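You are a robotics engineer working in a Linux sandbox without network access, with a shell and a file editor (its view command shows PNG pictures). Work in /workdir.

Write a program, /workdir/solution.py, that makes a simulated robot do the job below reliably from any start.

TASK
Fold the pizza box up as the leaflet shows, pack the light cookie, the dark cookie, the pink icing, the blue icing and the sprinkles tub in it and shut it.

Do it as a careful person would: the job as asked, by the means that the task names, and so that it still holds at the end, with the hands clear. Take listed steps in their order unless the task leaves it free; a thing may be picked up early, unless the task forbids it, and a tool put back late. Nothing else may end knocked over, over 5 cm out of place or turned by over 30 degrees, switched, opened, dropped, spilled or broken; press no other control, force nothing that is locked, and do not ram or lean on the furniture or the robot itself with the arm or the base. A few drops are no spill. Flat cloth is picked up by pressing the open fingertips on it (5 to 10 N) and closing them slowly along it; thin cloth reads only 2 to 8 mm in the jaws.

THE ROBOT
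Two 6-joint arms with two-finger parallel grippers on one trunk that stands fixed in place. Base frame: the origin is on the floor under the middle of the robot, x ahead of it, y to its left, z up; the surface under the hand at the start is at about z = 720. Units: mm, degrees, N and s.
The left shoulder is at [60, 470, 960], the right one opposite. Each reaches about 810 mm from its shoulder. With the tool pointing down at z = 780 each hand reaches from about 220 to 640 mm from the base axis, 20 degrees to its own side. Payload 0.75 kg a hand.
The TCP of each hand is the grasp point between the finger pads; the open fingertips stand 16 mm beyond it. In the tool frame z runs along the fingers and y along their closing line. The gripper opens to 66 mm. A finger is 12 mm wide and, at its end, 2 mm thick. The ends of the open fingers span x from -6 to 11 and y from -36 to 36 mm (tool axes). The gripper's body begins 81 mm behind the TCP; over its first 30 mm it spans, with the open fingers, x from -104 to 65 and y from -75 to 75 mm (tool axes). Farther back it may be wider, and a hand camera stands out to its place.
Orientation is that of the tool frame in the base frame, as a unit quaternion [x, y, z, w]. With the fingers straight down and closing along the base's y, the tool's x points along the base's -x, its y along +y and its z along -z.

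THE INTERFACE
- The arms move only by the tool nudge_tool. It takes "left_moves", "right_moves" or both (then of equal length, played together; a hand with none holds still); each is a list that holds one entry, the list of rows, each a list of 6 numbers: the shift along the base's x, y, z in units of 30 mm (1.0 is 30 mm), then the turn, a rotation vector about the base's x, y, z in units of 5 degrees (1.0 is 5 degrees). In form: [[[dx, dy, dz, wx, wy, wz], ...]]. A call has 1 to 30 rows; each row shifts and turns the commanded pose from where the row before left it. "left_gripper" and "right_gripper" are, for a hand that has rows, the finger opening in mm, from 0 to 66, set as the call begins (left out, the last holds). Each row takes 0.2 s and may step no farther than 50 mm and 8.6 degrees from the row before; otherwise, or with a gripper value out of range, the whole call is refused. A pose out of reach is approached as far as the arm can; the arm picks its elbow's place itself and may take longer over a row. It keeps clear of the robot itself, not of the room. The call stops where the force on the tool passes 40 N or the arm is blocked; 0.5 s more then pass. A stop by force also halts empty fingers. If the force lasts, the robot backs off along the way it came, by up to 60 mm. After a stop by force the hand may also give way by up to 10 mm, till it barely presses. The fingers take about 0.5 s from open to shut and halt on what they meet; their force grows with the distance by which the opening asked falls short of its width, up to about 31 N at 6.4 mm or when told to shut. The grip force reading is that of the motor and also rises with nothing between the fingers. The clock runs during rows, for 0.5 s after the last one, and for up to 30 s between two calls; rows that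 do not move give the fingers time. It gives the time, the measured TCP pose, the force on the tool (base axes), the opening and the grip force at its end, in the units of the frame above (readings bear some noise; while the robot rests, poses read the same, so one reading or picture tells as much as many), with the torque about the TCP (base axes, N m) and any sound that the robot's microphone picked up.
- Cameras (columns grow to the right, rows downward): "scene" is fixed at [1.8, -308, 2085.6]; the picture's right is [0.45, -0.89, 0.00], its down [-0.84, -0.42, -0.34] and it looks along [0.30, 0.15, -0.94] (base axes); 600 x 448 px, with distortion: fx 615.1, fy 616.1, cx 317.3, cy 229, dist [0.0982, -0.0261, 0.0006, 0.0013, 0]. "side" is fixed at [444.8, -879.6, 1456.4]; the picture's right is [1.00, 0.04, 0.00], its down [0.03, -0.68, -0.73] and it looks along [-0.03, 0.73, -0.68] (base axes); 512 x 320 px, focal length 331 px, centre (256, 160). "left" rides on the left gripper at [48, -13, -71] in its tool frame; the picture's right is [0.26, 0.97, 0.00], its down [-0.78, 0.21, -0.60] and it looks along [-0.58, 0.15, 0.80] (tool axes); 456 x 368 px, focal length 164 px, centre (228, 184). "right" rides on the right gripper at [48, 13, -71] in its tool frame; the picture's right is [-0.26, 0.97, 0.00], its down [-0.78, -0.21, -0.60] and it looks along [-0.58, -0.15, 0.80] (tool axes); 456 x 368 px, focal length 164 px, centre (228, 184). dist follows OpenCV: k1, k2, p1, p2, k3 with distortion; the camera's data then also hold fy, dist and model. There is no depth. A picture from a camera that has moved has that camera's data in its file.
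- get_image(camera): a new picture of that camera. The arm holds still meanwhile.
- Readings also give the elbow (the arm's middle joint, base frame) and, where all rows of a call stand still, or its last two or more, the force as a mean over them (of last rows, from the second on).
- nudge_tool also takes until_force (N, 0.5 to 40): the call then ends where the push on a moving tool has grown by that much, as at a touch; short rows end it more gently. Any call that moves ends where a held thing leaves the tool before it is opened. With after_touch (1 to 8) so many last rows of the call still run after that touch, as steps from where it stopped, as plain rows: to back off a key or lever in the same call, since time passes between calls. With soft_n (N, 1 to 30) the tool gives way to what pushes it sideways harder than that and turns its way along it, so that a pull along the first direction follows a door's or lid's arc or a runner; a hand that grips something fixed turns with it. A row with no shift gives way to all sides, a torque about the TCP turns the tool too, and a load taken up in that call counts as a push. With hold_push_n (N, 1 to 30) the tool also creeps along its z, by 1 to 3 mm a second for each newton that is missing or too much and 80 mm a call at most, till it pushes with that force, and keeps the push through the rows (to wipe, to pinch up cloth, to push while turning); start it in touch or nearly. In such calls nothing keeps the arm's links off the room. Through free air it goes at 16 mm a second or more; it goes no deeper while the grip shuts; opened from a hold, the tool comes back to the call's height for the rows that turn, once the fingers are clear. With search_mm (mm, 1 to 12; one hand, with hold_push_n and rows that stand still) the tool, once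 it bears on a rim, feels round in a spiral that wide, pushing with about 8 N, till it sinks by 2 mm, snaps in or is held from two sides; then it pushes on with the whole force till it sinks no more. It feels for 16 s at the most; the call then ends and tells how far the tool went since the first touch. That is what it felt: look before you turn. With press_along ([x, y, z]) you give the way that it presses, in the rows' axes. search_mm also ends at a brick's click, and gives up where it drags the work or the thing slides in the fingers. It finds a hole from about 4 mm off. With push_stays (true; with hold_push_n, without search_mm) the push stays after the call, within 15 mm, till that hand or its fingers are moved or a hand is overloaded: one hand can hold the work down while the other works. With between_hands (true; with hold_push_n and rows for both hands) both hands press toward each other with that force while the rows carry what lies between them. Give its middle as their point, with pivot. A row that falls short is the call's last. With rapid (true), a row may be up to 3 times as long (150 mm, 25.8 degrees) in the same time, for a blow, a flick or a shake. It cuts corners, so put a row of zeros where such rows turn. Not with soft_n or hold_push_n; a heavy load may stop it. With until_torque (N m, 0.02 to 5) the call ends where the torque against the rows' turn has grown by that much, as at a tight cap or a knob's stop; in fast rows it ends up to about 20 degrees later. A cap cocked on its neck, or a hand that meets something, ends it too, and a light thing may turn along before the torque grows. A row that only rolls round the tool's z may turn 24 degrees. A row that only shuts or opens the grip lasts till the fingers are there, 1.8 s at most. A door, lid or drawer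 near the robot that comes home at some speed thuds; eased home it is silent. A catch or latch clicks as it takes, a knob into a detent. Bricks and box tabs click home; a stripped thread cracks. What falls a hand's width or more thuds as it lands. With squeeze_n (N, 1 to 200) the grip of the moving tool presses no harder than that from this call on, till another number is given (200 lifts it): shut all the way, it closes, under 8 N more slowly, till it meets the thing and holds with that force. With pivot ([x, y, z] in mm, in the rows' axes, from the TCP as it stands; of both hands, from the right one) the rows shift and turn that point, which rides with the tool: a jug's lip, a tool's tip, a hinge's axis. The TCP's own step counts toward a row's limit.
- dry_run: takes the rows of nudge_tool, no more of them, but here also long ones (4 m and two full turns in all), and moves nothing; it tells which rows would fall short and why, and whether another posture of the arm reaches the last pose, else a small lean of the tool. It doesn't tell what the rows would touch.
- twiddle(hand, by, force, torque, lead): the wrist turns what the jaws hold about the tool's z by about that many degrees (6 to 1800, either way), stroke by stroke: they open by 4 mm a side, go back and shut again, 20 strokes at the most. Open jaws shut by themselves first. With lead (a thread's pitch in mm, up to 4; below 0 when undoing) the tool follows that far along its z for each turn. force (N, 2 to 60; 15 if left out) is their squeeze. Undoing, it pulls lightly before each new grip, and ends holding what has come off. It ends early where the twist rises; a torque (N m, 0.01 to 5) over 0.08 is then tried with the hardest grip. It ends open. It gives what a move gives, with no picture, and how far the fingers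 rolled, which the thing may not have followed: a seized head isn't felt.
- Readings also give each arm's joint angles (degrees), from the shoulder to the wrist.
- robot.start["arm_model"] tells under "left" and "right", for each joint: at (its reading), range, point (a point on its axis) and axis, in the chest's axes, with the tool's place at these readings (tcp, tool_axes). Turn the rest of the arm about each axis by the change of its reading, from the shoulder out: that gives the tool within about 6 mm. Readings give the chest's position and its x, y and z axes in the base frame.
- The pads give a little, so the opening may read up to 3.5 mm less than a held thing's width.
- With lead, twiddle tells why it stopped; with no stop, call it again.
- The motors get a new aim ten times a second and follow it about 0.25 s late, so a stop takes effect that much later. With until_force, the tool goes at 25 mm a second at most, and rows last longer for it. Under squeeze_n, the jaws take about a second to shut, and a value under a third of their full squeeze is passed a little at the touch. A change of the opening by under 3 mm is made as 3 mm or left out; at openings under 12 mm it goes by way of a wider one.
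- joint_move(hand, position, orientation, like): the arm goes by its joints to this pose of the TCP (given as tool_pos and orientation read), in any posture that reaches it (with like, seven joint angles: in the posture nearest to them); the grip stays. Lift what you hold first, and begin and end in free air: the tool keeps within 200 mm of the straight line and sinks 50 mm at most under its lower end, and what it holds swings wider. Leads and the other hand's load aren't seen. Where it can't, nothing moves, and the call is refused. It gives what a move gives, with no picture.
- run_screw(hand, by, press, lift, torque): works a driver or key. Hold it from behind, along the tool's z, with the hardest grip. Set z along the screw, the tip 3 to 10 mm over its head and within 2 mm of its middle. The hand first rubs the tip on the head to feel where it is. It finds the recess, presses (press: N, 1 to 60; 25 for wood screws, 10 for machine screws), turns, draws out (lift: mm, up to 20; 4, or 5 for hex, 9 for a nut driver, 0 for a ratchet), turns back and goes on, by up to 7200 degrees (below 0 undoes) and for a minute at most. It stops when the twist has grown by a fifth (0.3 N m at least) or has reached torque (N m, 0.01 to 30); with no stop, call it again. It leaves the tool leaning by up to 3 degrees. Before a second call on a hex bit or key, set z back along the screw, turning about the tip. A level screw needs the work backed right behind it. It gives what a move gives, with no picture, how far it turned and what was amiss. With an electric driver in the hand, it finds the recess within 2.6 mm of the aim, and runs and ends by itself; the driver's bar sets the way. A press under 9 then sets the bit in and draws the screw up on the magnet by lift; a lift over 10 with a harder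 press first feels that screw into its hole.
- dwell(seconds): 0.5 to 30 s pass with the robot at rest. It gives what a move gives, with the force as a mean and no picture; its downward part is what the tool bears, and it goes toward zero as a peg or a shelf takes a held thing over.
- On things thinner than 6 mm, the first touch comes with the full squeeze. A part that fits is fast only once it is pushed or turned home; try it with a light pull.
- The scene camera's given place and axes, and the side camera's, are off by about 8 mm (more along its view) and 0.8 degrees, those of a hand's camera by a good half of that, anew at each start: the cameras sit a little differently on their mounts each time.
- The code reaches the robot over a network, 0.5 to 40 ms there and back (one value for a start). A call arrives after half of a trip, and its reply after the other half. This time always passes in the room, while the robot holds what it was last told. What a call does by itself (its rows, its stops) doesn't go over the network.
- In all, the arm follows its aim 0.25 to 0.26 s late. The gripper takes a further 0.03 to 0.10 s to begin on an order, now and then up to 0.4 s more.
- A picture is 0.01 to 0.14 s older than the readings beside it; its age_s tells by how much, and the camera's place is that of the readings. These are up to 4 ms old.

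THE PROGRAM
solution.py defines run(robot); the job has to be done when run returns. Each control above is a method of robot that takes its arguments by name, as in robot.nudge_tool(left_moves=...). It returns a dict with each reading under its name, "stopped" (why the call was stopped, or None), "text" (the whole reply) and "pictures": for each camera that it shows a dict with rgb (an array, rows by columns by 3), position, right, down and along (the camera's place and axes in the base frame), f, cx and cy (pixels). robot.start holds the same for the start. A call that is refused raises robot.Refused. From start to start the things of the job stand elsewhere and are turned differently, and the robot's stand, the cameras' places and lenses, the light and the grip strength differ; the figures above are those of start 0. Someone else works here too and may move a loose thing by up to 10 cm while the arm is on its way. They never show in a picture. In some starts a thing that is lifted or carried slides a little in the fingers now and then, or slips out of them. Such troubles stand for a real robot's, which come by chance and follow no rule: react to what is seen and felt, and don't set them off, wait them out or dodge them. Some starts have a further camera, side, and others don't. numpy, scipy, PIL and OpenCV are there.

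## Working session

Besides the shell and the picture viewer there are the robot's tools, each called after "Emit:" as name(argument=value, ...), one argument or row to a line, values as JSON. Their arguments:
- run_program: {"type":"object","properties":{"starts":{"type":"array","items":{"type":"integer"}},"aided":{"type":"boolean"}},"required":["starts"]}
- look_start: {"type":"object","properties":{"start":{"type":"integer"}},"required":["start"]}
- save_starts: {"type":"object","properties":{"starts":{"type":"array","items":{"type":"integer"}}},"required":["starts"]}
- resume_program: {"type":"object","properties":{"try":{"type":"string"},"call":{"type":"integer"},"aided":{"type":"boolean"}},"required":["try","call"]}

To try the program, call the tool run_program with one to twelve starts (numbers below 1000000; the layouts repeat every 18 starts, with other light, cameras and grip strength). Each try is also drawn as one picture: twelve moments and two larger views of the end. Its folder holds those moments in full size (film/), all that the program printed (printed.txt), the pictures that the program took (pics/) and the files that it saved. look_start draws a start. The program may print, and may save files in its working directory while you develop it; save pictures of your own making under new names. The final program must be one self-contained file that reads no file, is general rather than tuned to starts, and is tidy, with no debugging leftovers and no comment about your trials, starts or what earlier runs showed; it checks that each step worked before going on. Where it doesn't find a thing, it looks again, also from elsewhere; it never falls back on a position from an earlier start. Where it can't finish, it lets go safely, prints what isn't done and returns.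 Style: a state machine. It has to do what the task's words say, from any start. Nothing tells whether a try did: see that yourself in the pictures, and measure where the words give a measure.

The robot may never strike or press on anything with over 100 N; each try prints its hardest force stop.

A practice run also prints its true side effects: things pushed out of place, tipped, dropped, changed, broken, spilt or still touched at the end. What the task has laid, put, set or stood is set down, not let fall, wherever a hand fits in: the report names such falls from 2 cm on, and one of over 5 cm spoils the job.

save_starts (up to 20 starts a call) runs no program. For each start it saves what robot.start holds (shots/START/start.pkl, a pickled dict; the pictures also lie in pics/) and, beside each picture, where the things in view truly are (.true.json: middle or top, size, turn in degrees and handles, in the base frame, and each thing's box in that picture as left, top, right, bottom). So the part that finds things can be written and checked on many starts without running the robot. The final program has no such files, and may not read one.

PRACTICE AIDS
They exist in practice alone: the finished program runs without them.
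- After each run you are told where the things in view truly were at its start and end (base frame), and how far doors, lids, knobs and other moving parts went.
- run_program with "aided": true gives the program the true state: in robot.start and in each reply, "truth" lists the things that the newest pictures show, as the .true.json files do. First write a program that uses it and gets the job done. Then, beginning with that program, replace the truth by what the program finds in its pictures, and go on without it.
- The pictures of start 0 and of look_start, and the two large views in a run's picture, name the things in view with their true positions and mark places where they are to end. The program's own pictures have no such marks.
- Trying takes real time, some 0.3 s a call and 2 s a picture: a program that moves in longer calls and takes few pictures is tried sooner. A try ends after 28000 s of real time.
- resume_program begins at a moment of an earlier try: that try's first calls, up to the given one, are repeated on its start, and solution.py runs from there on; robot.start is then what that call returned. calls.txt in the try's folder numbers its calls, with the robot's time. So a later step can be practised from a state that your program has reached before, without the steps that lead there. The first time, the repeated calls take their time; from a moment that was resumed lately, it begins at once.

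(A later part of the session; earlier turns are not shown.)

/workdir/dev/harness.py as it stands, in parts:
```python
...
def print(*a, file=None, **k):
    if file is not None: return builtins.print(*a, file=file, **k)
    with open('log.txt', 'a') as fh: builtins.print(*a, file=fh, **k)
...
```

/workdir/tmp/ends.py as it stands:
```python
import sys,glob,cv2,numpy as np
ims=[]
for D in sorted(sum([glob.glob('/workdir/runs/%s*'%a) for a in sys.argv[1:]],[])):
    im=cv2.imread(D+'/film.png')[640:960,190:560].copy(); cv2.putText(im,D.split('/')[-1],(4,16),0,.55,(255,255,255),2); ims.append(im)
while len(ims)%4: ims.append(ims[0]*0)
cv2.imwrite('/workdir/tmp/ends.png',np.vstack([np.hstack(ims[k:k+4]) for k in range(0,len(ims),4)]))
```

```bash
cd /workdir && python3 tmp/ends.py 110 && ls -la tmp/ends.png && cmp <(cat src/*.py) solution.py && echo same && wc -l solution.py
```

```text
-rw-r--r-- 1 agent agent 1556421 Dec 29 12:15 tmp/ends.png
same
1951 solution.py
```

View /workdir/tmp/ends.png

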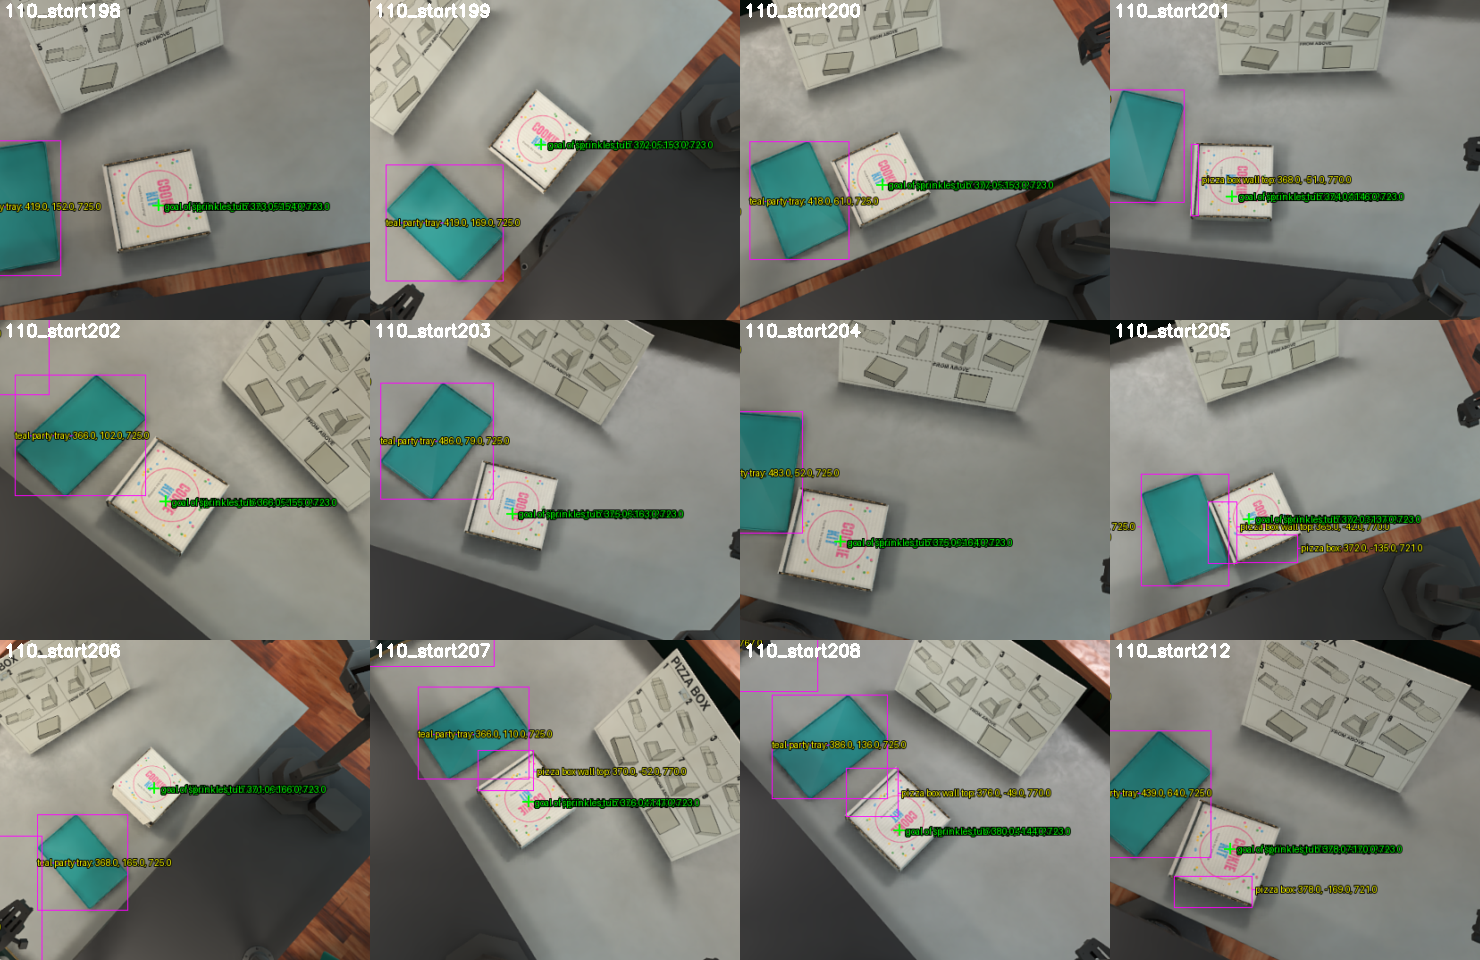

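```bash
cd /workdir && cat tmp/ends.py; ls; ls -d */ | head -50
```

```text
import sys,glob,cv2,numpy as np
ims=[]
for D in sorted(sum([glob.glob('/workdir/runs/%s*'%a) for a in sys.argv[1:]],[])):
    im=cv2.imread(D+'/film.png')[640:960,190:560].copy(); cv2.putText(im,D.split('/')[-1],(4,16),0,.55,(255,255,255),2); ims.append(im)
while len(ims)%4: ims.append(ims[0]*0)
cv2.imwrite('/workdir/tmp/ends.png',np.vstack([np.hstack(ims[k:k+4]) for k in range(0,len(ims),4)]))
dev
keep
pics
runs
shots
solution.py
src
start0
tmp
dev/
keep/
pics/
runs/
shots/
src/
start0/
tmp/
```

```bash
cd /workdir && ls runs/110_start206 runs/110_start206/film; ls runs/110_start206/pics | tail -12; tail -30 runs/110_start206/printed.txt
```

```text
runs/110_start206:
calls.txt
film
film.png
pics
printed.txt
solution.py

runs/110_start206/film:
00_0s.png
01_490s.png
02_679s.png
03_923s.png
04_1019s.png
05_1133s.png
06_1210s.png
07_1275s.png
08_1316s.png
09_1398s.png
10_1485s.png
11_1515s.png
908_scene.json
908_scene.png
911_scene.json
911_scene.png
918_right.json
918_right.png
921_right.json
921_right.png
923_scene.json
923_scene.png
924_scene.json
924_scene.png
```

View /workdir/runs/110_start206/film.png

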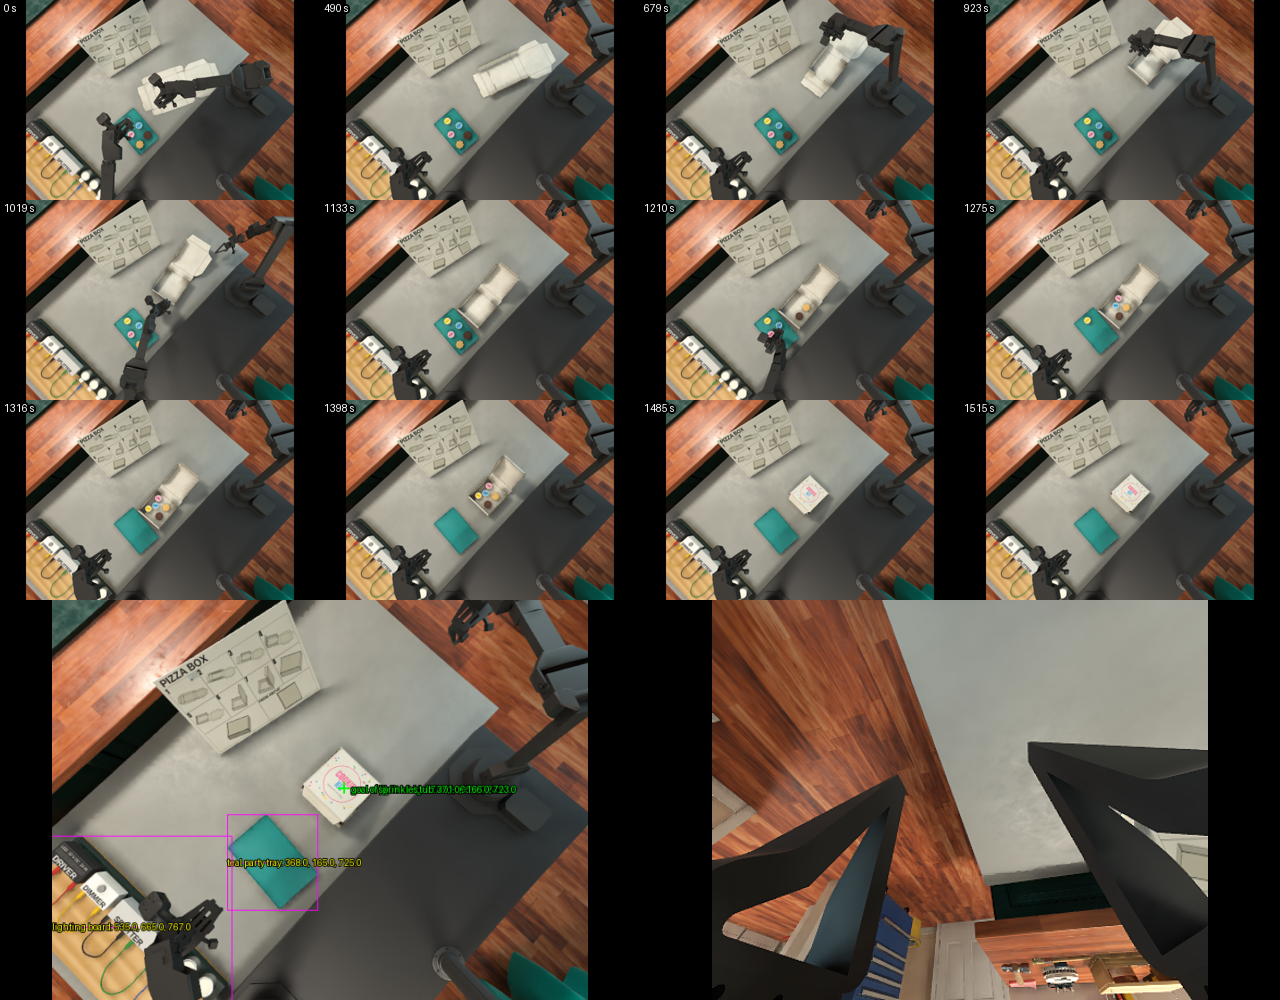

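```bash
cd /workdir && cat runs/110_start206/printed.txt | tail; tail -60 runs/110_start206/calls.txt | cut -c1-170; python3 - <<'E'
import cv2,numpy as np
D='runs/110_start206/pics/'
a=cv2.imread(D+'924_scene.png'); print(a.shape)
c=cv2.resize(a[150:270,265:385],None,fx=6,fy=6,interpolation=cv2.INTER_CUBIC)
r1=cv2.imread(D+'918_right.png'); r2=cv2.imread(D+'921_right.png')
r=np.vstack([r1,r2]); r=cv2.resize(r,(int(r.shape[1]*720/r.shape[0]),720))
cv2.imwrite('tmp/z206.png',np.hstack([c,r]))
E
```

```text
835 1398.1 s joint_move
836 1398.1 s get_image
837 1407.2 s nudge_tool
838 1408.9 s joint_move
839 1408.9 s get_image
840 1411.3 s nudge_tool
841 1412.1 s nudge_tool
842 1413.0 s nudge_tool
843 1414.8 s joint_move
844 1414.8 s get_image
845 1416.9 s nudge_tool
846 1423.5 s nudge_tool
847 1424.2 s nudge_tool
848 1425.3 s nudge_tool
849 1429.0 s nudge_tool
850 1430.3 s nudge_tool
851 1431.5 s nudge_tool
852 1432.7 s nudge_tool
853 1434.0 s nudge_tool
854 1435.7 s nudge_tool
855 1436.4 s nudge_tool
856 1437.1 s nudge_tool
857 1438.5 s nudge_tool
858 1439.8 s nudge_tool
859 1440.5 s nudge_tool
860 1442.0 s nudge_tool
861 1443.3 s nudge_tool
862 1444.7 s nudge_tool
863 1446.0 s nudge_tool
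864 1447.3 s nudge_tool
865 1448.8 s nudge_tool
866 1451.0 s nudge_tool
867 1459.5 s dwell
868 1461.0 s nudge_tool
869 1462.8 s joint_move
870 1464.5 s joint_move
871 1465.5 s nudge_tool
872 1465.5 s get_image
873 1467.6 s joint_move
874 1468.3 s nudge_tool
875 1468.3 s get_image
876 1470.1 s joint_move
877 1470.1 s get_image
878 1485.2 s get_image
879 1487.2 s nudge_tool
880 1489.7 s joint_move
881 1489.7 s get_image
882 1492.8 s nudge_tool
883 1493.5 s nudge_tool
884 1502.0 s dwell
885 1503.7 s nudge_tool
886 1505.3 s joint_move
887 1506.4 s nudge_tool
888 1506.4 s get_image
889 1508.5 s joint_move
890 1509.3 s nudge_tool
891 1509.3 s get_image
892 1511.1 s joint_move
893 1511.1 s get_image
894 1514.9 s get_image
(448, 600, 3)
```

View /workdir/tmp/z206.png

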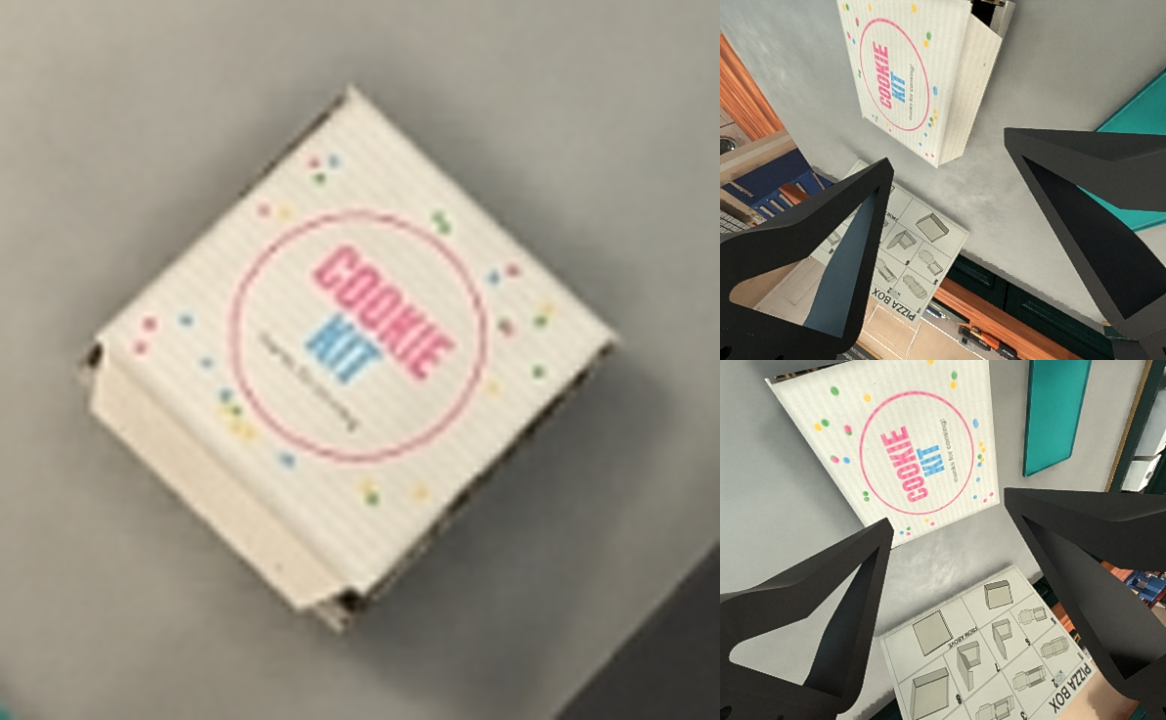

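```bash
cd /workdir && wc -l src/*.py; ls dev tmp keep | head -150; cat dev/mk.sh
```

```text
   77 src/a_geometry.py
  240 src/b_arm.py
  182 src/c_card.py
  297 src/d_vision.py
   67 src/d_with_things.py
  168 src/e_bench.py
  452 src/f_folding.py
  294 src/g_packing.py
  174 src/h_states.py
 1951 total
dev:
arm0.py
base0.py
base1.py
base2.py
c.sh
cam0.py
dbg.py
e1.py
e2.py
e3.py
e4.py
e5.py
e6.py
e7.py
e8.py
e9.py
ear.py
earv.py
earv.sh
f1.py
fit0.py
harness.py
kin0.py
l.sh
last.sh
lock.py
mk.sh
mont.py
o1.py
o2.py
o3.py
o4.py
o4_after.py
opts.py
p.sh
pk.py
prim0.py
probe.py
s.sh
sd.sh
sum.sh
sv.py
v.sh
x1.py
x2.py
z.py

keep:
solution_102.py
src_088
src_101
src_110

tmp:
a.png
all.pkl
b.png
body.pkl
body.py
body2.py
body3.py
cal.pkl
cols.pkl
cr
d_vision_old.py
dry.py
dv_a.py
dv_b.py
e1.py
e100.py
e101.py
e2.py
e70.py
e71.py
e72.py
e73.py
e74.py
e77.py
ed.py
ends.png
ends.py
f0.png
f105.png
f14.png
f21.png
f28.png
f35.png
f7.png
f84.png
f91.png
f98.png
ff.py
hang.py
j.py
j2.py
k.py
lay.py
lay2.py
layouts.pkl
lib.py
lib2.py
moved.py
ov.png
ov.py
p.py
p1.py
p2.py
p3.py
p4.py
p5.py
p6.py
p7.py
p8.py
p9.py
pack_after.txt
pack_before.txt
pics.py
pinch.py
place.py
place2.py
place3.py
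place4.py
place_back.pkl
place_ears.pkl
place_far.pkl
place_flap.pkl
place_front.pkl
place_near.pkl
place_sides.pkl
pnp.pkl
r.py
reach.py
reach_map.py
rg.pkl
s1.py
s2.py
s3.py
s4.py
s5.py
scenes0.png
scenes1.png
t.py
t1.py
t10.py
t11.py
t2.py
t20.py
t21.py
t22.py
#!/bin/bash
cd /workdir; o=${1:-opts}; cat src/*.py dev/$o.py dev/harness.py $(ls dev/${o}_after.py 2>/dev/null) > solution.py; python3 -c "import runpy;runpy.run_path('solution.py');print('loads')"
```

```bash
cd /workdir && cat src/a_geometry.py src/b_arm.py src/c_card.py
```

```text
"""Fold a pizza box from its flat blank, pack five things from the tray into it and shut it.

The robot first calibrates its arms and cameras on the flat blank. From then on a hinged model of
the card is fitted to the pictures after every action, and a state machine picks the next action
from what it sees. Units are mm, degrees, N and s.
"""
from collections import Counter, namedtuple
from contextlib import suppress

import cv2
import numpy as np
from scipy.spatial.transform import Rotation


# ---------------------------------------------------------------------------------------- geometry

X, Y, Z = np.eye(3)
TABLE = 720.
DOWN = np.diag([-1., 1., -1.])


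class Trouble(Exception):
    """An action went otherwise than planned."""


class Unreachable(Trouble):
    """An action can't be done with the work where it lies."""


class Slipped(Trouble):
    """What the fingers held has left them."""


def vec(*values):
    return np.array(values, float)


def unit(v):
    return v / np.linalg.norm(v, axis=-1, keepdims=True)


def cos_sin(angle):
    return np.cos(np.radians(angle)), np.sin(np.radians(angle))


def turn(v):
    """The rotation matrix of a rotation vector."""
    return cv2.Rodrigues(np.radians(v))[0]


def turn_of(R):
    """The rotation vector of a rotation matrix."""
    return np.degrees(Rotation.from_matrix(R).as_rotvec())


def tool_axes(closing, pointing):
    """The orientation of a hand whose fingers point and close along these directions."""
    z = unit(pointing)
    y = unit(closing - z * (closing @ z))
    return np.c_[np.cross(y, z), y, z]


def slide(direction):
    """The twist of a shift by one millimetre."""
    return np.r_[direction, 0, 0, 0]


def spin(axis, point):
    """The twist of a turn by one degree about an axis through a point."""
    return np.radians(np.r_[np.cross(point, axis), axis])


def freedoms(R, point):
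    """The six twists along and about the axes of a frame."""
    return [slide(axis) for axis in R.T] + [spin(axis, point) for axis in R.T]


# ---------------------------------------------------------------------------------------- the arms
# A pose is (the point between the fingertips, the tool's axes). An arm's fault is the errors of its
# six joints' zeros, then the shift and the turn of its foot.

SHOULDER = {'left': vec(60, 470, 960), 'right': vec(60, -470, 960)}
JOINT_SIGN = {'left': vec(-1, 1, 1, -1, 1, -1), 'right': np.ones(6)}
UPPER_ARM, FOREARM, HAND = vec(59.62, 0, 299.98), 300., 199.8
TIP = vec(4, 0, 16)
FAULTLESS = np.zeros(12)
FLANGE = np.array([[0, 0, 1], [0, 1, 0], [-1, 0, 0.]])
LOWEST, HIGHEST = vec(-170, -100, 5, -170, 12, -172), vec(170, 67, 170, 170, 123, 172)
HULL = vec((0, 33, 0, 20), (0, -33, 0, 20), (-4, 70, -106, 22), (-4, -70, -106, 22), (-94, 0, -111, 35),
           (51, 0, -101, 32), (-4, 0, -146, 45), (-4, 0, -216, 40))     # balls round the hand: x, y, z, radius
HEADROOM = {'left': 20, 'right': -14}               # of the hand's body over the table; the left works over the tray
SAG = vec(0, .15, .13, .45, .45, 0)                 # degrees per N m of gravity
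GIVE = vec(.35, .1, .11, .35, .5, 2.)               # degrees per N m of push
FRICTION = vec(.18, .45, .55, .22, .3, .25)         # degrees by which a moving joint trails


def links(hand, q, fault=FAULTLESS):
    """The pose at these joint readings, a point on each joint's axis, and the axes."""
    q, shoulder = q + fault[:6], SHOULDER[hand] + fault[6:9]
    waist = turn(fault[9:]) @ turn(q[0] * Z)
    upper = waist @ turn(q[1] * Y)
    fore = upper @ turn((q[2] - 90) * Y)
    rolled = fore @ turn(q[3] * X)
    flange = rolled @ turn(q[4] * Y) @ turn(q[5] * X)
    elbow = shoulder + upper @ UPPER_ARM
    wrist = elbow + FOREARM * fore[:, 0]
    R = flange @ FLANGE
    return ((wrist + R @ (TIP + HAND * Z), R), np.array([shoulder] * 2 + [elbow] + [wrist] * 3),
            np.array([waist[:, 2], upper[:, 1], fore[:, 1], fore[:, 0], rolled[:, 1], flange[:, 0]]))


def joints_for(hand, pose, fault):
    """The joint readings that give a pose, or None where it is out of reach."""
    foot = turn(fault[9:]).T
    R = foot @ pose[1]
    wrist = foot @ (pose[0] - SHOULDER[hand] - fault[6:9]) - R @ (TIP + HAND * Z)
    out, span, upper = np.hypot(*wrist[:2]), np.linalg.norm(wrist), np.linalg.norm(UPPER_ARM)
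    if not 100 < span < upper + FOREARM:
        return None
    rise = np.arctan2(wrist[2], out) + np.arccos((upper ** 2 + span ** 2 - FOREARM ** 2) / (2 * upper * span))
    waist, shoulder, pitch = np.degrees([np.arctan2(wrist[1], wrist[0]), np.arctan2(UPPER_ARM[2], UPPER_ARM[0]) - rise,
                                         np.arctan2(upper * np.sin(rise) - wrist[2], out - upper * np.cos(rise))])
    M = (turn(waist * Z) @ turn(pitch * Y)).T @ R @ FLANGE.T
    bends = np.arctan2(M[1, 0], -M[2, 0]), np.arccos(np.clip(M[0, 0], -1, 1)), np.arctan2(M[0, 1], M[0, 2])
    return vec(waist, shoulder, pitch + 90 - shoulder, *np.degrees(bends)) - fault[:6]


def weight_torques(hand, q):
    """What the arm's own weight puts on each joint, in N m."""
    (_, R), points, axes = links(hand, q)
    shoulder, elbow, wrist = points[1:4]
    masses = ((.8, .3 * shoulder + .7 * elbow), (.8, .65 * elbow + .35 * wrist), (.32, .15 * elbow + .85 * wrist),
              (.41, wrist + 50 * R[:, 2]), (.45, wrist + 110 * R[:, 2] - 12 * R[:, 0]))
    torques = np.zeros(6)
    for last, (mass, centre) in enumerate(masses, 2):
        torques[:last] += (np.cross(centre - points[:last], -9.81e-3 * mass * Z) * axes[:last]).sum(1)
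    return torques


def hull(pose):
    """The middles of the balls that enclose the hand."""
    return pose[0] + HULL[:, :3] @ pose[1].T


def shifted(pose, shift):
    return pose[0] + shift, pose[1]


def drawn_back(pose, distance):
    """The pose moved back along the fingers."""
    return shifted(pose, -distance * pose[1][:, 2])


def blend(first, last, share):
    """The pose that lies this share of the way between two."""
    return first[0] + share * (last[0] - first[0]), turn(share * turn_of(last[1] @ first[1].T)) @ first[1]


def between(first, last, count):
    return [blend(first, last, share) for share in np.linspace(0, 1, count)]


class Arm:
    """Moves one hand, making up for its joints' zero errors, their sag and their friction."""

    def __init__(self, robot, hand, fault):
        self.robot, self.hand, self.fault, self.reading = robot, hand, fault, robot.start
        self.longer, self.clicks = 0., 0
        self.resume()

    def resume(self):
        """Takes the arm's measured posture as its aim."""
        self.q, self.way, self.trim, self.push = self.joints, np.zeros(6), np.zeros(6), np.zeros(3)
        self.command = links(self.hand, self.feed())[0]

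    @property
    def joints(self):
        return np.delete(self.reading[self.hand + '_joint angles'], 2) * JOINT_SIGN[self.hand]

    @property
    def gap(self):
        return self.reading[self.hand + '_finger_gap']

    @property
    def pose(self):
        return self.pose_at(self.joints)

    @property
    def aim(self):
        return self.pose_at(self.q)

    def pose_at(self, q):
        return drawn_back(links(self.hand, q, self.fault)[0], -self.longer)

    def joints_at(self, pose):
        return joints_for(self.hand, drawn_back(pose, self.longer), self.fault)

    def margin(self, pose):
        """How far a pose is from the joints' limits and from the robot's frame; below 0 it can't be had."""
        q = self.joints_at(pose)
        if q is None:
            return -99.
        x, y, z = hull(pose).T
        too_low = TABLE + HEADROOM[self.hand] - (z - HULL[:, 3])[2:].min()
        if too_low > 0:
            return -too_low / 2
        beam = np.hypot(np.maximum(x - 150, 0), np.maximum(z - 833, 0)) - 30
        pedestal = np.hypot(x - 60, y - SHOULDER[self.hand][1]) - 110
        trunk = np.hypot(np.maximum(x - 120, 0), np.maximum(abs(y) - 80, 0)) - 30
        return min((q - LOWEST).min(), (HIGHEST - q).min(), (np.array([beam, pedestal, trunk]) - HULL[:, 3]).min() / 2)

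    def easiest(self, plan, styles, allowed=lambda poses: True, least=1, enough=22):
        """The style for which the arm best reaches all the poses of plan(*style), and those poses."""
        best = None
        for style in styles:
            poses = plan(*style)
            if all(self.margin(pose) > least for pose in poses) and allowed(poses):
                best, least = (style, poses), min(map(self.margin, poses))
                if least > enough:
                    break
        if best is None:
            raise Unreachable(f'the {self.hand} hand finds no way to reach the work')
        return best

    def solve(self, pose):
        if self.margin(pose) < -3:
            raise Trouble(f'the {self.hand} hand cannot reach {pose[0].round()}')
        return self.joints_at(pose)

    def feed(self):
        """The joint angles to ask for so that the arm comes to rest at its aim, with its push."""
        (tip, _), points, axes = links(self.hand, self.q)
        weight = weight_torques(self.hand, self.q)
        friction = FRICTION + vec(0, .085 * abs(weight[1]), 0, 0, 0, 0)
        push = np.cross(axes, tip - points) @ self.push / 1000
        return self.q - SAG * weight + friction * self.way + GIVE * push + self.trim

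    def note(self, reading):
        self.reading = reading
        self.clicks += sum(line.count('click') for line in reading['text'].splitlines() if line.startswith('heard'))
        if reading['stopped']:
            self.resume()
            if 'left the tool' in reading['stopped']:
                raise Slipped(f'the {self.hand} hand has lost its hold')
            raise Trouble(f'the {self.hand} hand was stopped')

    def jump(self, pose):
        """Goes through free air by the joints."""
        q = self.solve(pose)
        self.q, self.way, self.trim, self.push = q, np.sign(q - self.joints), np.zeros(6), np.zeros(3)
        asked = self.feed()
        tip, R = self.command = links(self.hand, asked)[0]
        self.note(self.robot.joint_move(
            hand=self.hand, position=(tip - R @ TIP).tolist(), orientation=Rotation.from_matrix(R).as_quat().tolist(),
            like=np.insert(asked * JOINT_SIGN[self.hand], 2, 0).tolist()))

    def rows(self):
        """The rows that lead from the last command to the present aim."""
        (tip, R), (last_tip, last_R) = links(self.hand, self.feed())[0], self.command
        shift, swing = tip - last_tip - (R - last_R) @ TIP, turn_of(R @ last_R.T)
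        count = int(max(np.linalg.norm(shift) / 49, np.linalg.norm(swing) / 8.5)) + 1
        self.command = tip, R
        return [(np.r_[shift / 30, swing / 5] / count).tolist()] * count

    def send(self, rows, gap=None, squeeze=200):
        grip = {} if gap is None else {self.hand + '_gripper': float(gap), 'squeeze_n': squeeze}
        for k in range(0, len(rows), 30):
            self.note(self.robot.nudge_tool(**{self.hand + '_moves': [rows[k:k + 30]]}, **grip))

    def follow(self, poses, push=None, gap=None):
        """Goes through the poses, while its push (N, a vector) changes evenly to the one given."""
        postures = [self.solve(pose) for pose in poses]
        pushes = np.linspace(self.push, self.push if push is None else push, len(poses) + 1)[1:]
        rows = []
        for q, self.push in zip(postures, pushes):
            self.q, self.way = q, np.clip(self.way + (q - self.q) / .05, -1, 1)
            rows += self.rows()
        self.send(rows, gap)

    def line(self, pose, step=25, swing=6, **more):
        """Goes straight to a pose and slows down at the end."""
        here = self.aim
        count = int(max(np.linalg.norm(pose[0] - here[0]) / step, np.linalg.norm(turn_of(pose[1] @ here[1].T)) / swing)) + 1
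        shares = np.r_[1:count, count - .35, count - .08, count] / count if count > 1 else [1]
        self.follow([blend(here, pose, share) for share in shares], **more)

    def shift(self, shift, **more):
        self.line(shifted(self.aim, shift), **more)

    def press(self, push):
        self.follow([self.aim], push)

    def bear(self, push):
        """Keeps up a push by following the work as it yields."""
        way, pose, sunk = unit(push), self.aim, 0.
        for _ in range(2):
            self.follow([shifted(pose, sunk * way)], push)
            sunk = np.clip(sunk + (self.pose[0] - self.aim[0]) @ way, 0, 9)

    def grip(self, gap, rows=2, squeeze=200):
        self.send([[0.] * 6] * rows, gap, squeeze)

    def hold(self, seconds):
        self.note(self.robot.dwell(seconds=seconds))

    def settle(self):
        """Works off what the joints still lack of their aim."""
        for _ in range(3):
            miss = self.q - self.joints
            off = abs(miss) > .12 * vec(1, 1, 1, 2, 2, 4)
            if not off.any():
                return
            self.trim += np.where(off & (np.sign(miss) == np.sign(self.way)), .8 * miss, 0)
            self.way = np.where(off, np.sign(miss), self.way)
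            self.send(self.rows())


# ---------------------------------------------------------------------------------------- the card

NEAR, FAR = 1, -1       # the box's two sides, along its x axis
BACK, FRONT = 1, -1     # its two ends, along its y axis
HALF_THICKNESS = 1.5
WALL, LID = 48.2, 182.3
HALF_WIDTH = 91.5
SIDES = [('side', NEAR), ('side', FAR)]
EARS = [('ear', side, end) for end in (FRONT, BACK) for side in (NEAR, FAR)]
CHAINS = ['front', 'ridge', 'inner'], ['back', 'lid']


def blank_parts():
    """name: (parent, point on the crease, direction away from the parent, outline) on the flat blank."""
    def whole(*half):
        return list(half) + [(-x, y) for x, y in half[::-1]]

    def handed(side, *outline):
        return [(side * x, y) for x, y in outline][::side]

    parts = {
        'base': (None, (0, 0), (0, 0), whole((91.5, -96.5), (91.5, 96.5))),
        'front': ('base', (0, -96.5), (0, -1), whole((91.5, -144.7), (91.5, -96.5))),
        'ridge': ('front', (0, -144.7), (0, -1), whole((88, -151.3), (91.5, -144.7))),
        'inner': ('ridge', (0, -151.3), (0, -1),
                  whole((33, -199), (33, -202), (66, -202), (66, -199), (86, -199), (88, -151.3))),
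        'back': ('base', (0, 96.5), (0, 1), whole((91.5, 96.5), (91.5, 144.7))),
        'lid': ('back', (0, 144.7), (0, 1), whole((86.6, 144.7), (86.6, 327))),
        'flap': ('lid', (0, 327), (0, 1), whole((80, 327), (68, 368))),
    }
    for side in (NEAR, FAR):
        parts['side', side] = ('base', (side * 91.5, 0), (side, 0),
                               handed(side, (91.5, -93.3), (139.5, -93.3), (139.5, 93.3), (91.5, 93.3)))
        parts['ear', side, FRONT] = (('side', side), (0, -93.3), (0, -1),
                                     handed(side, (94.5, -93.3), (94.5, -155), (126, -155), (137, -137), (137, -93.3)))
        parts['ear', side, BACK] = (('side', side), (0, 93.3), (0, 1),
                                    handed(side, (137, 93.3), (137, 131), (126, 149), (94.5, 149), (94.5, 93.3)))
        parts['wing', side] = ('lid', (side * 86.6, 0), (side, 0),
                               handed(side, (86.6, 149), (100, 158), (113, 173), (125, 195), (125, 306), (86.6, 320)))
    return parts


class Blank:
    """The flat blank: its parts, a map of them, and points along their cut edges and creases."""
    CORNER = vec(-150, -215)

    def __init__(self):
        parts = blank_parts()
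        self.names = list(parts)
        self.parent = [self.names.index(p[0] or 'base') for p in parts.values()]
        self.crease = np.array([(*p[1], 0) for p in parts.values()], float)
        self.axis = np.cross([(*p[2], 0) for p in parts.values()], Z)
        self.carries = np.eye(len(parts), dtype=bool)
        for k in range(len(parts) - 1, 0, -1):
            self.carries[self.parent[k]] |= self.carries[k]
        self.map = np.full((600, 300), -1, np.int16)
        for k, (*_, outline) in enumerate(parts.values()):
            cv2.fillPoly(self.map, [np.round(outline - self.CORNER).astype(np.int32)], k)
        marks = []
        for k, (*_, outline) in enumerate(parts.values()):
            for a, b in zip(np.array(outline), np.roll(outline, -1, 0)):
                length, along = np.linalg.norm(b - a), unit(b - a)
                out = vec(along[1], -along[0])
                for s in np.linspace(3, length - 3, int(length / 5.5)) if length > 11 else ():
                    beside = self.part_at(a + s * along + 1.8 * out)
                    in_slit = abs(a[0]) == abs(b[0]) == 94.5
                    if not in_slit and (beside < 0 or (k and beside == self.parent[k])):
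                        marks.append((*(a + s * along), 0, *along, 0, k, beside >= 0))
        marks = np.array(marks)
        self.point, self.along = marks[:, :3], marks[:, 3:6]
        self.part, self.fold = marks[:, 6].astype(int), marks[:, 7] > 0

    def part_at(self, points):
        cell = np.clip(np.round(points - self.CORNER), 0, (299, 599)).astype(int)
        return self.map[cell[..., 1], cell[..., 0]]


BLANK = Blank()


class Crease:
    """A crease: a point on it, the way its part points when flat, and the way that it folds."""

    def __init__(self, origin, out, up):
        self.origin, self.out, self.up, self.axis = origin, out, up, np.cross(out, up)

    def ray(self, angle):
        cos, sin = cos_sin(angle)
        return cos * self.out + sin * self.up

    def at(self, out, up, angle=0):
        """A point that turns with the part: so far along it, and so far off its inner face."""
        return self.origin + out * self.ray(angle) + up * self.ray(angle + 90)

    def hand(self, tip, lean, tilt=0, flip=1):
        """A pose closing across the crease: leaning about it, tilted along it, and either way round."""
        return tip, turn(tilt * self.ray(lean)) @ tool_axes(flip * self.ray(lean), -self.ray(lean + 90))


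class Box:
    """Where the card lies (x, y, yaw) and how far each of its creases is folded."""

    def __init__(self, values):
        self.values = np.array(values, float)
        self.middle, self.yaw = vec(*self.values[:2], TABLE), self.values[2]
        self.axes = turn(self.yaw * Z)
        R, origin = [self.axes], [self.middle + HALF_THICKNESS * Z]
        for parent, crease, axis, angle in zip(BLANK.parent[1:], BLANK.crease[1:], BLANK.axis[1:], self.values[3:]):
            R.append(R[parent] @ turn(angle * axis))
            origin.append(origin[parent] + (R[parent] - R[-1]) @ crease)
        self.R, self.origin = np.array(R), np.array(origin)

    @property
    def slope(self):
        """How steeply the back wall and the lid rise together."""
        return self['back'] + self['lid'] * LID / (LID + WALL)

    @property
    def can_rest(self):
        """Whether the card could stay like this: only what is locked in keeps a tight fold."""
        fold = self['ridge'] + self['inner']
        return (fold > 150 if self['front'] > 72 else fold < 122) and (self['lid'] > 72) == (self['back'] > 72)

    @staticmethod
    def flat(x, y, yaw):
        return Box(np.r_[x, y, yaw, np.zeros(len(BLANK.names) - 1)])

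    @staticmethod
    def index(name):
        return BLANK.names.index(name) + 2

    def __getitem__(self, name):
        return self.values[self.index(name)]

    def with_angles(self, angles):
        values = self.values.copy()
        for name, angle in angles.items():
            values[self.index(name)] = angle
        return Box(values)

    def sloped(self, slope):
        return self.with_angles({'back': slope, 'lid': 0})

    def placed(self, x, y, yaw):
        return Box(np.r_[x, y, yaw, self.values[3:]])

    def at(self, *point):
        """A point given in the box's frame, whose origin is on the table under the base's middle."""
        return self.middle + self.axes @ vec(*point)

    def crease(self, name, along=0):
        """A part's crease, with its origin at this place along it (as on the flat blank)."""
        k = BLANK.names.index(name)
        R, origin = self.R[BLANK.parent[k]], self.origin[BLANK.parent[k]]
        return Crease(origin + R @ (BLANK.crease[k] + along * abs(BLANK.axis[k])), R @ np.cross(Z, BLANK.axis[k]), R[:, 2])

    def points(self):
        """Points along all of its edges."""
        return self.origin[BLANK.part] + np.einsum('nij,nj->ni', self.R[BLANK.part], BLANK.point)

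    def twists(self):
        """How the card moves with each of the values."""
        creases = [spin(R @ axis, origin + R @ crease)
                   for R, origin, axis, crease in zip(self.R, self.origin, BLANK.axis, BLANK.crease)]
        return np.array([slide(X), slide(Y), spin(Z, self.middle)] + creases[1:])

    def slots_behind(self, points, eye):
        """Which of the points the eye sees against the dark slots in the base."""
        floor = points + (points - eye) * (points[:, 2:] - self.origin[0, 2]) / np.maximum(eye[2] - points[:, 2:], 1)
        x, y, _ = ((floor - self.middle) @ self.axes).T
        return (abs(abs(x) - 49.5) < 19) & (abs(y + 89.5) < 4.5)

    def hides(self, points, eye):
        """Which of the points some part of the card hides from the eye."""
        near = (points[None] - self.origin[:, None]) @ self.R
        far = (eye - self.origin)[:, None] @ self.R
        crosses = (near[..., 2] * far[..., 2] < 0) & (abs(near[..., 2]) > 2)
        share = near[..., 2:] / np.where(crosses[..., None], near[..., 2:] - far[..., 2:], 1)
        hit = BLANK.part_at((near + share * (far - near))[..., :2])
        return (crosses & (hit == np.arange(len(self.R))[:, None])).any(0)
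```

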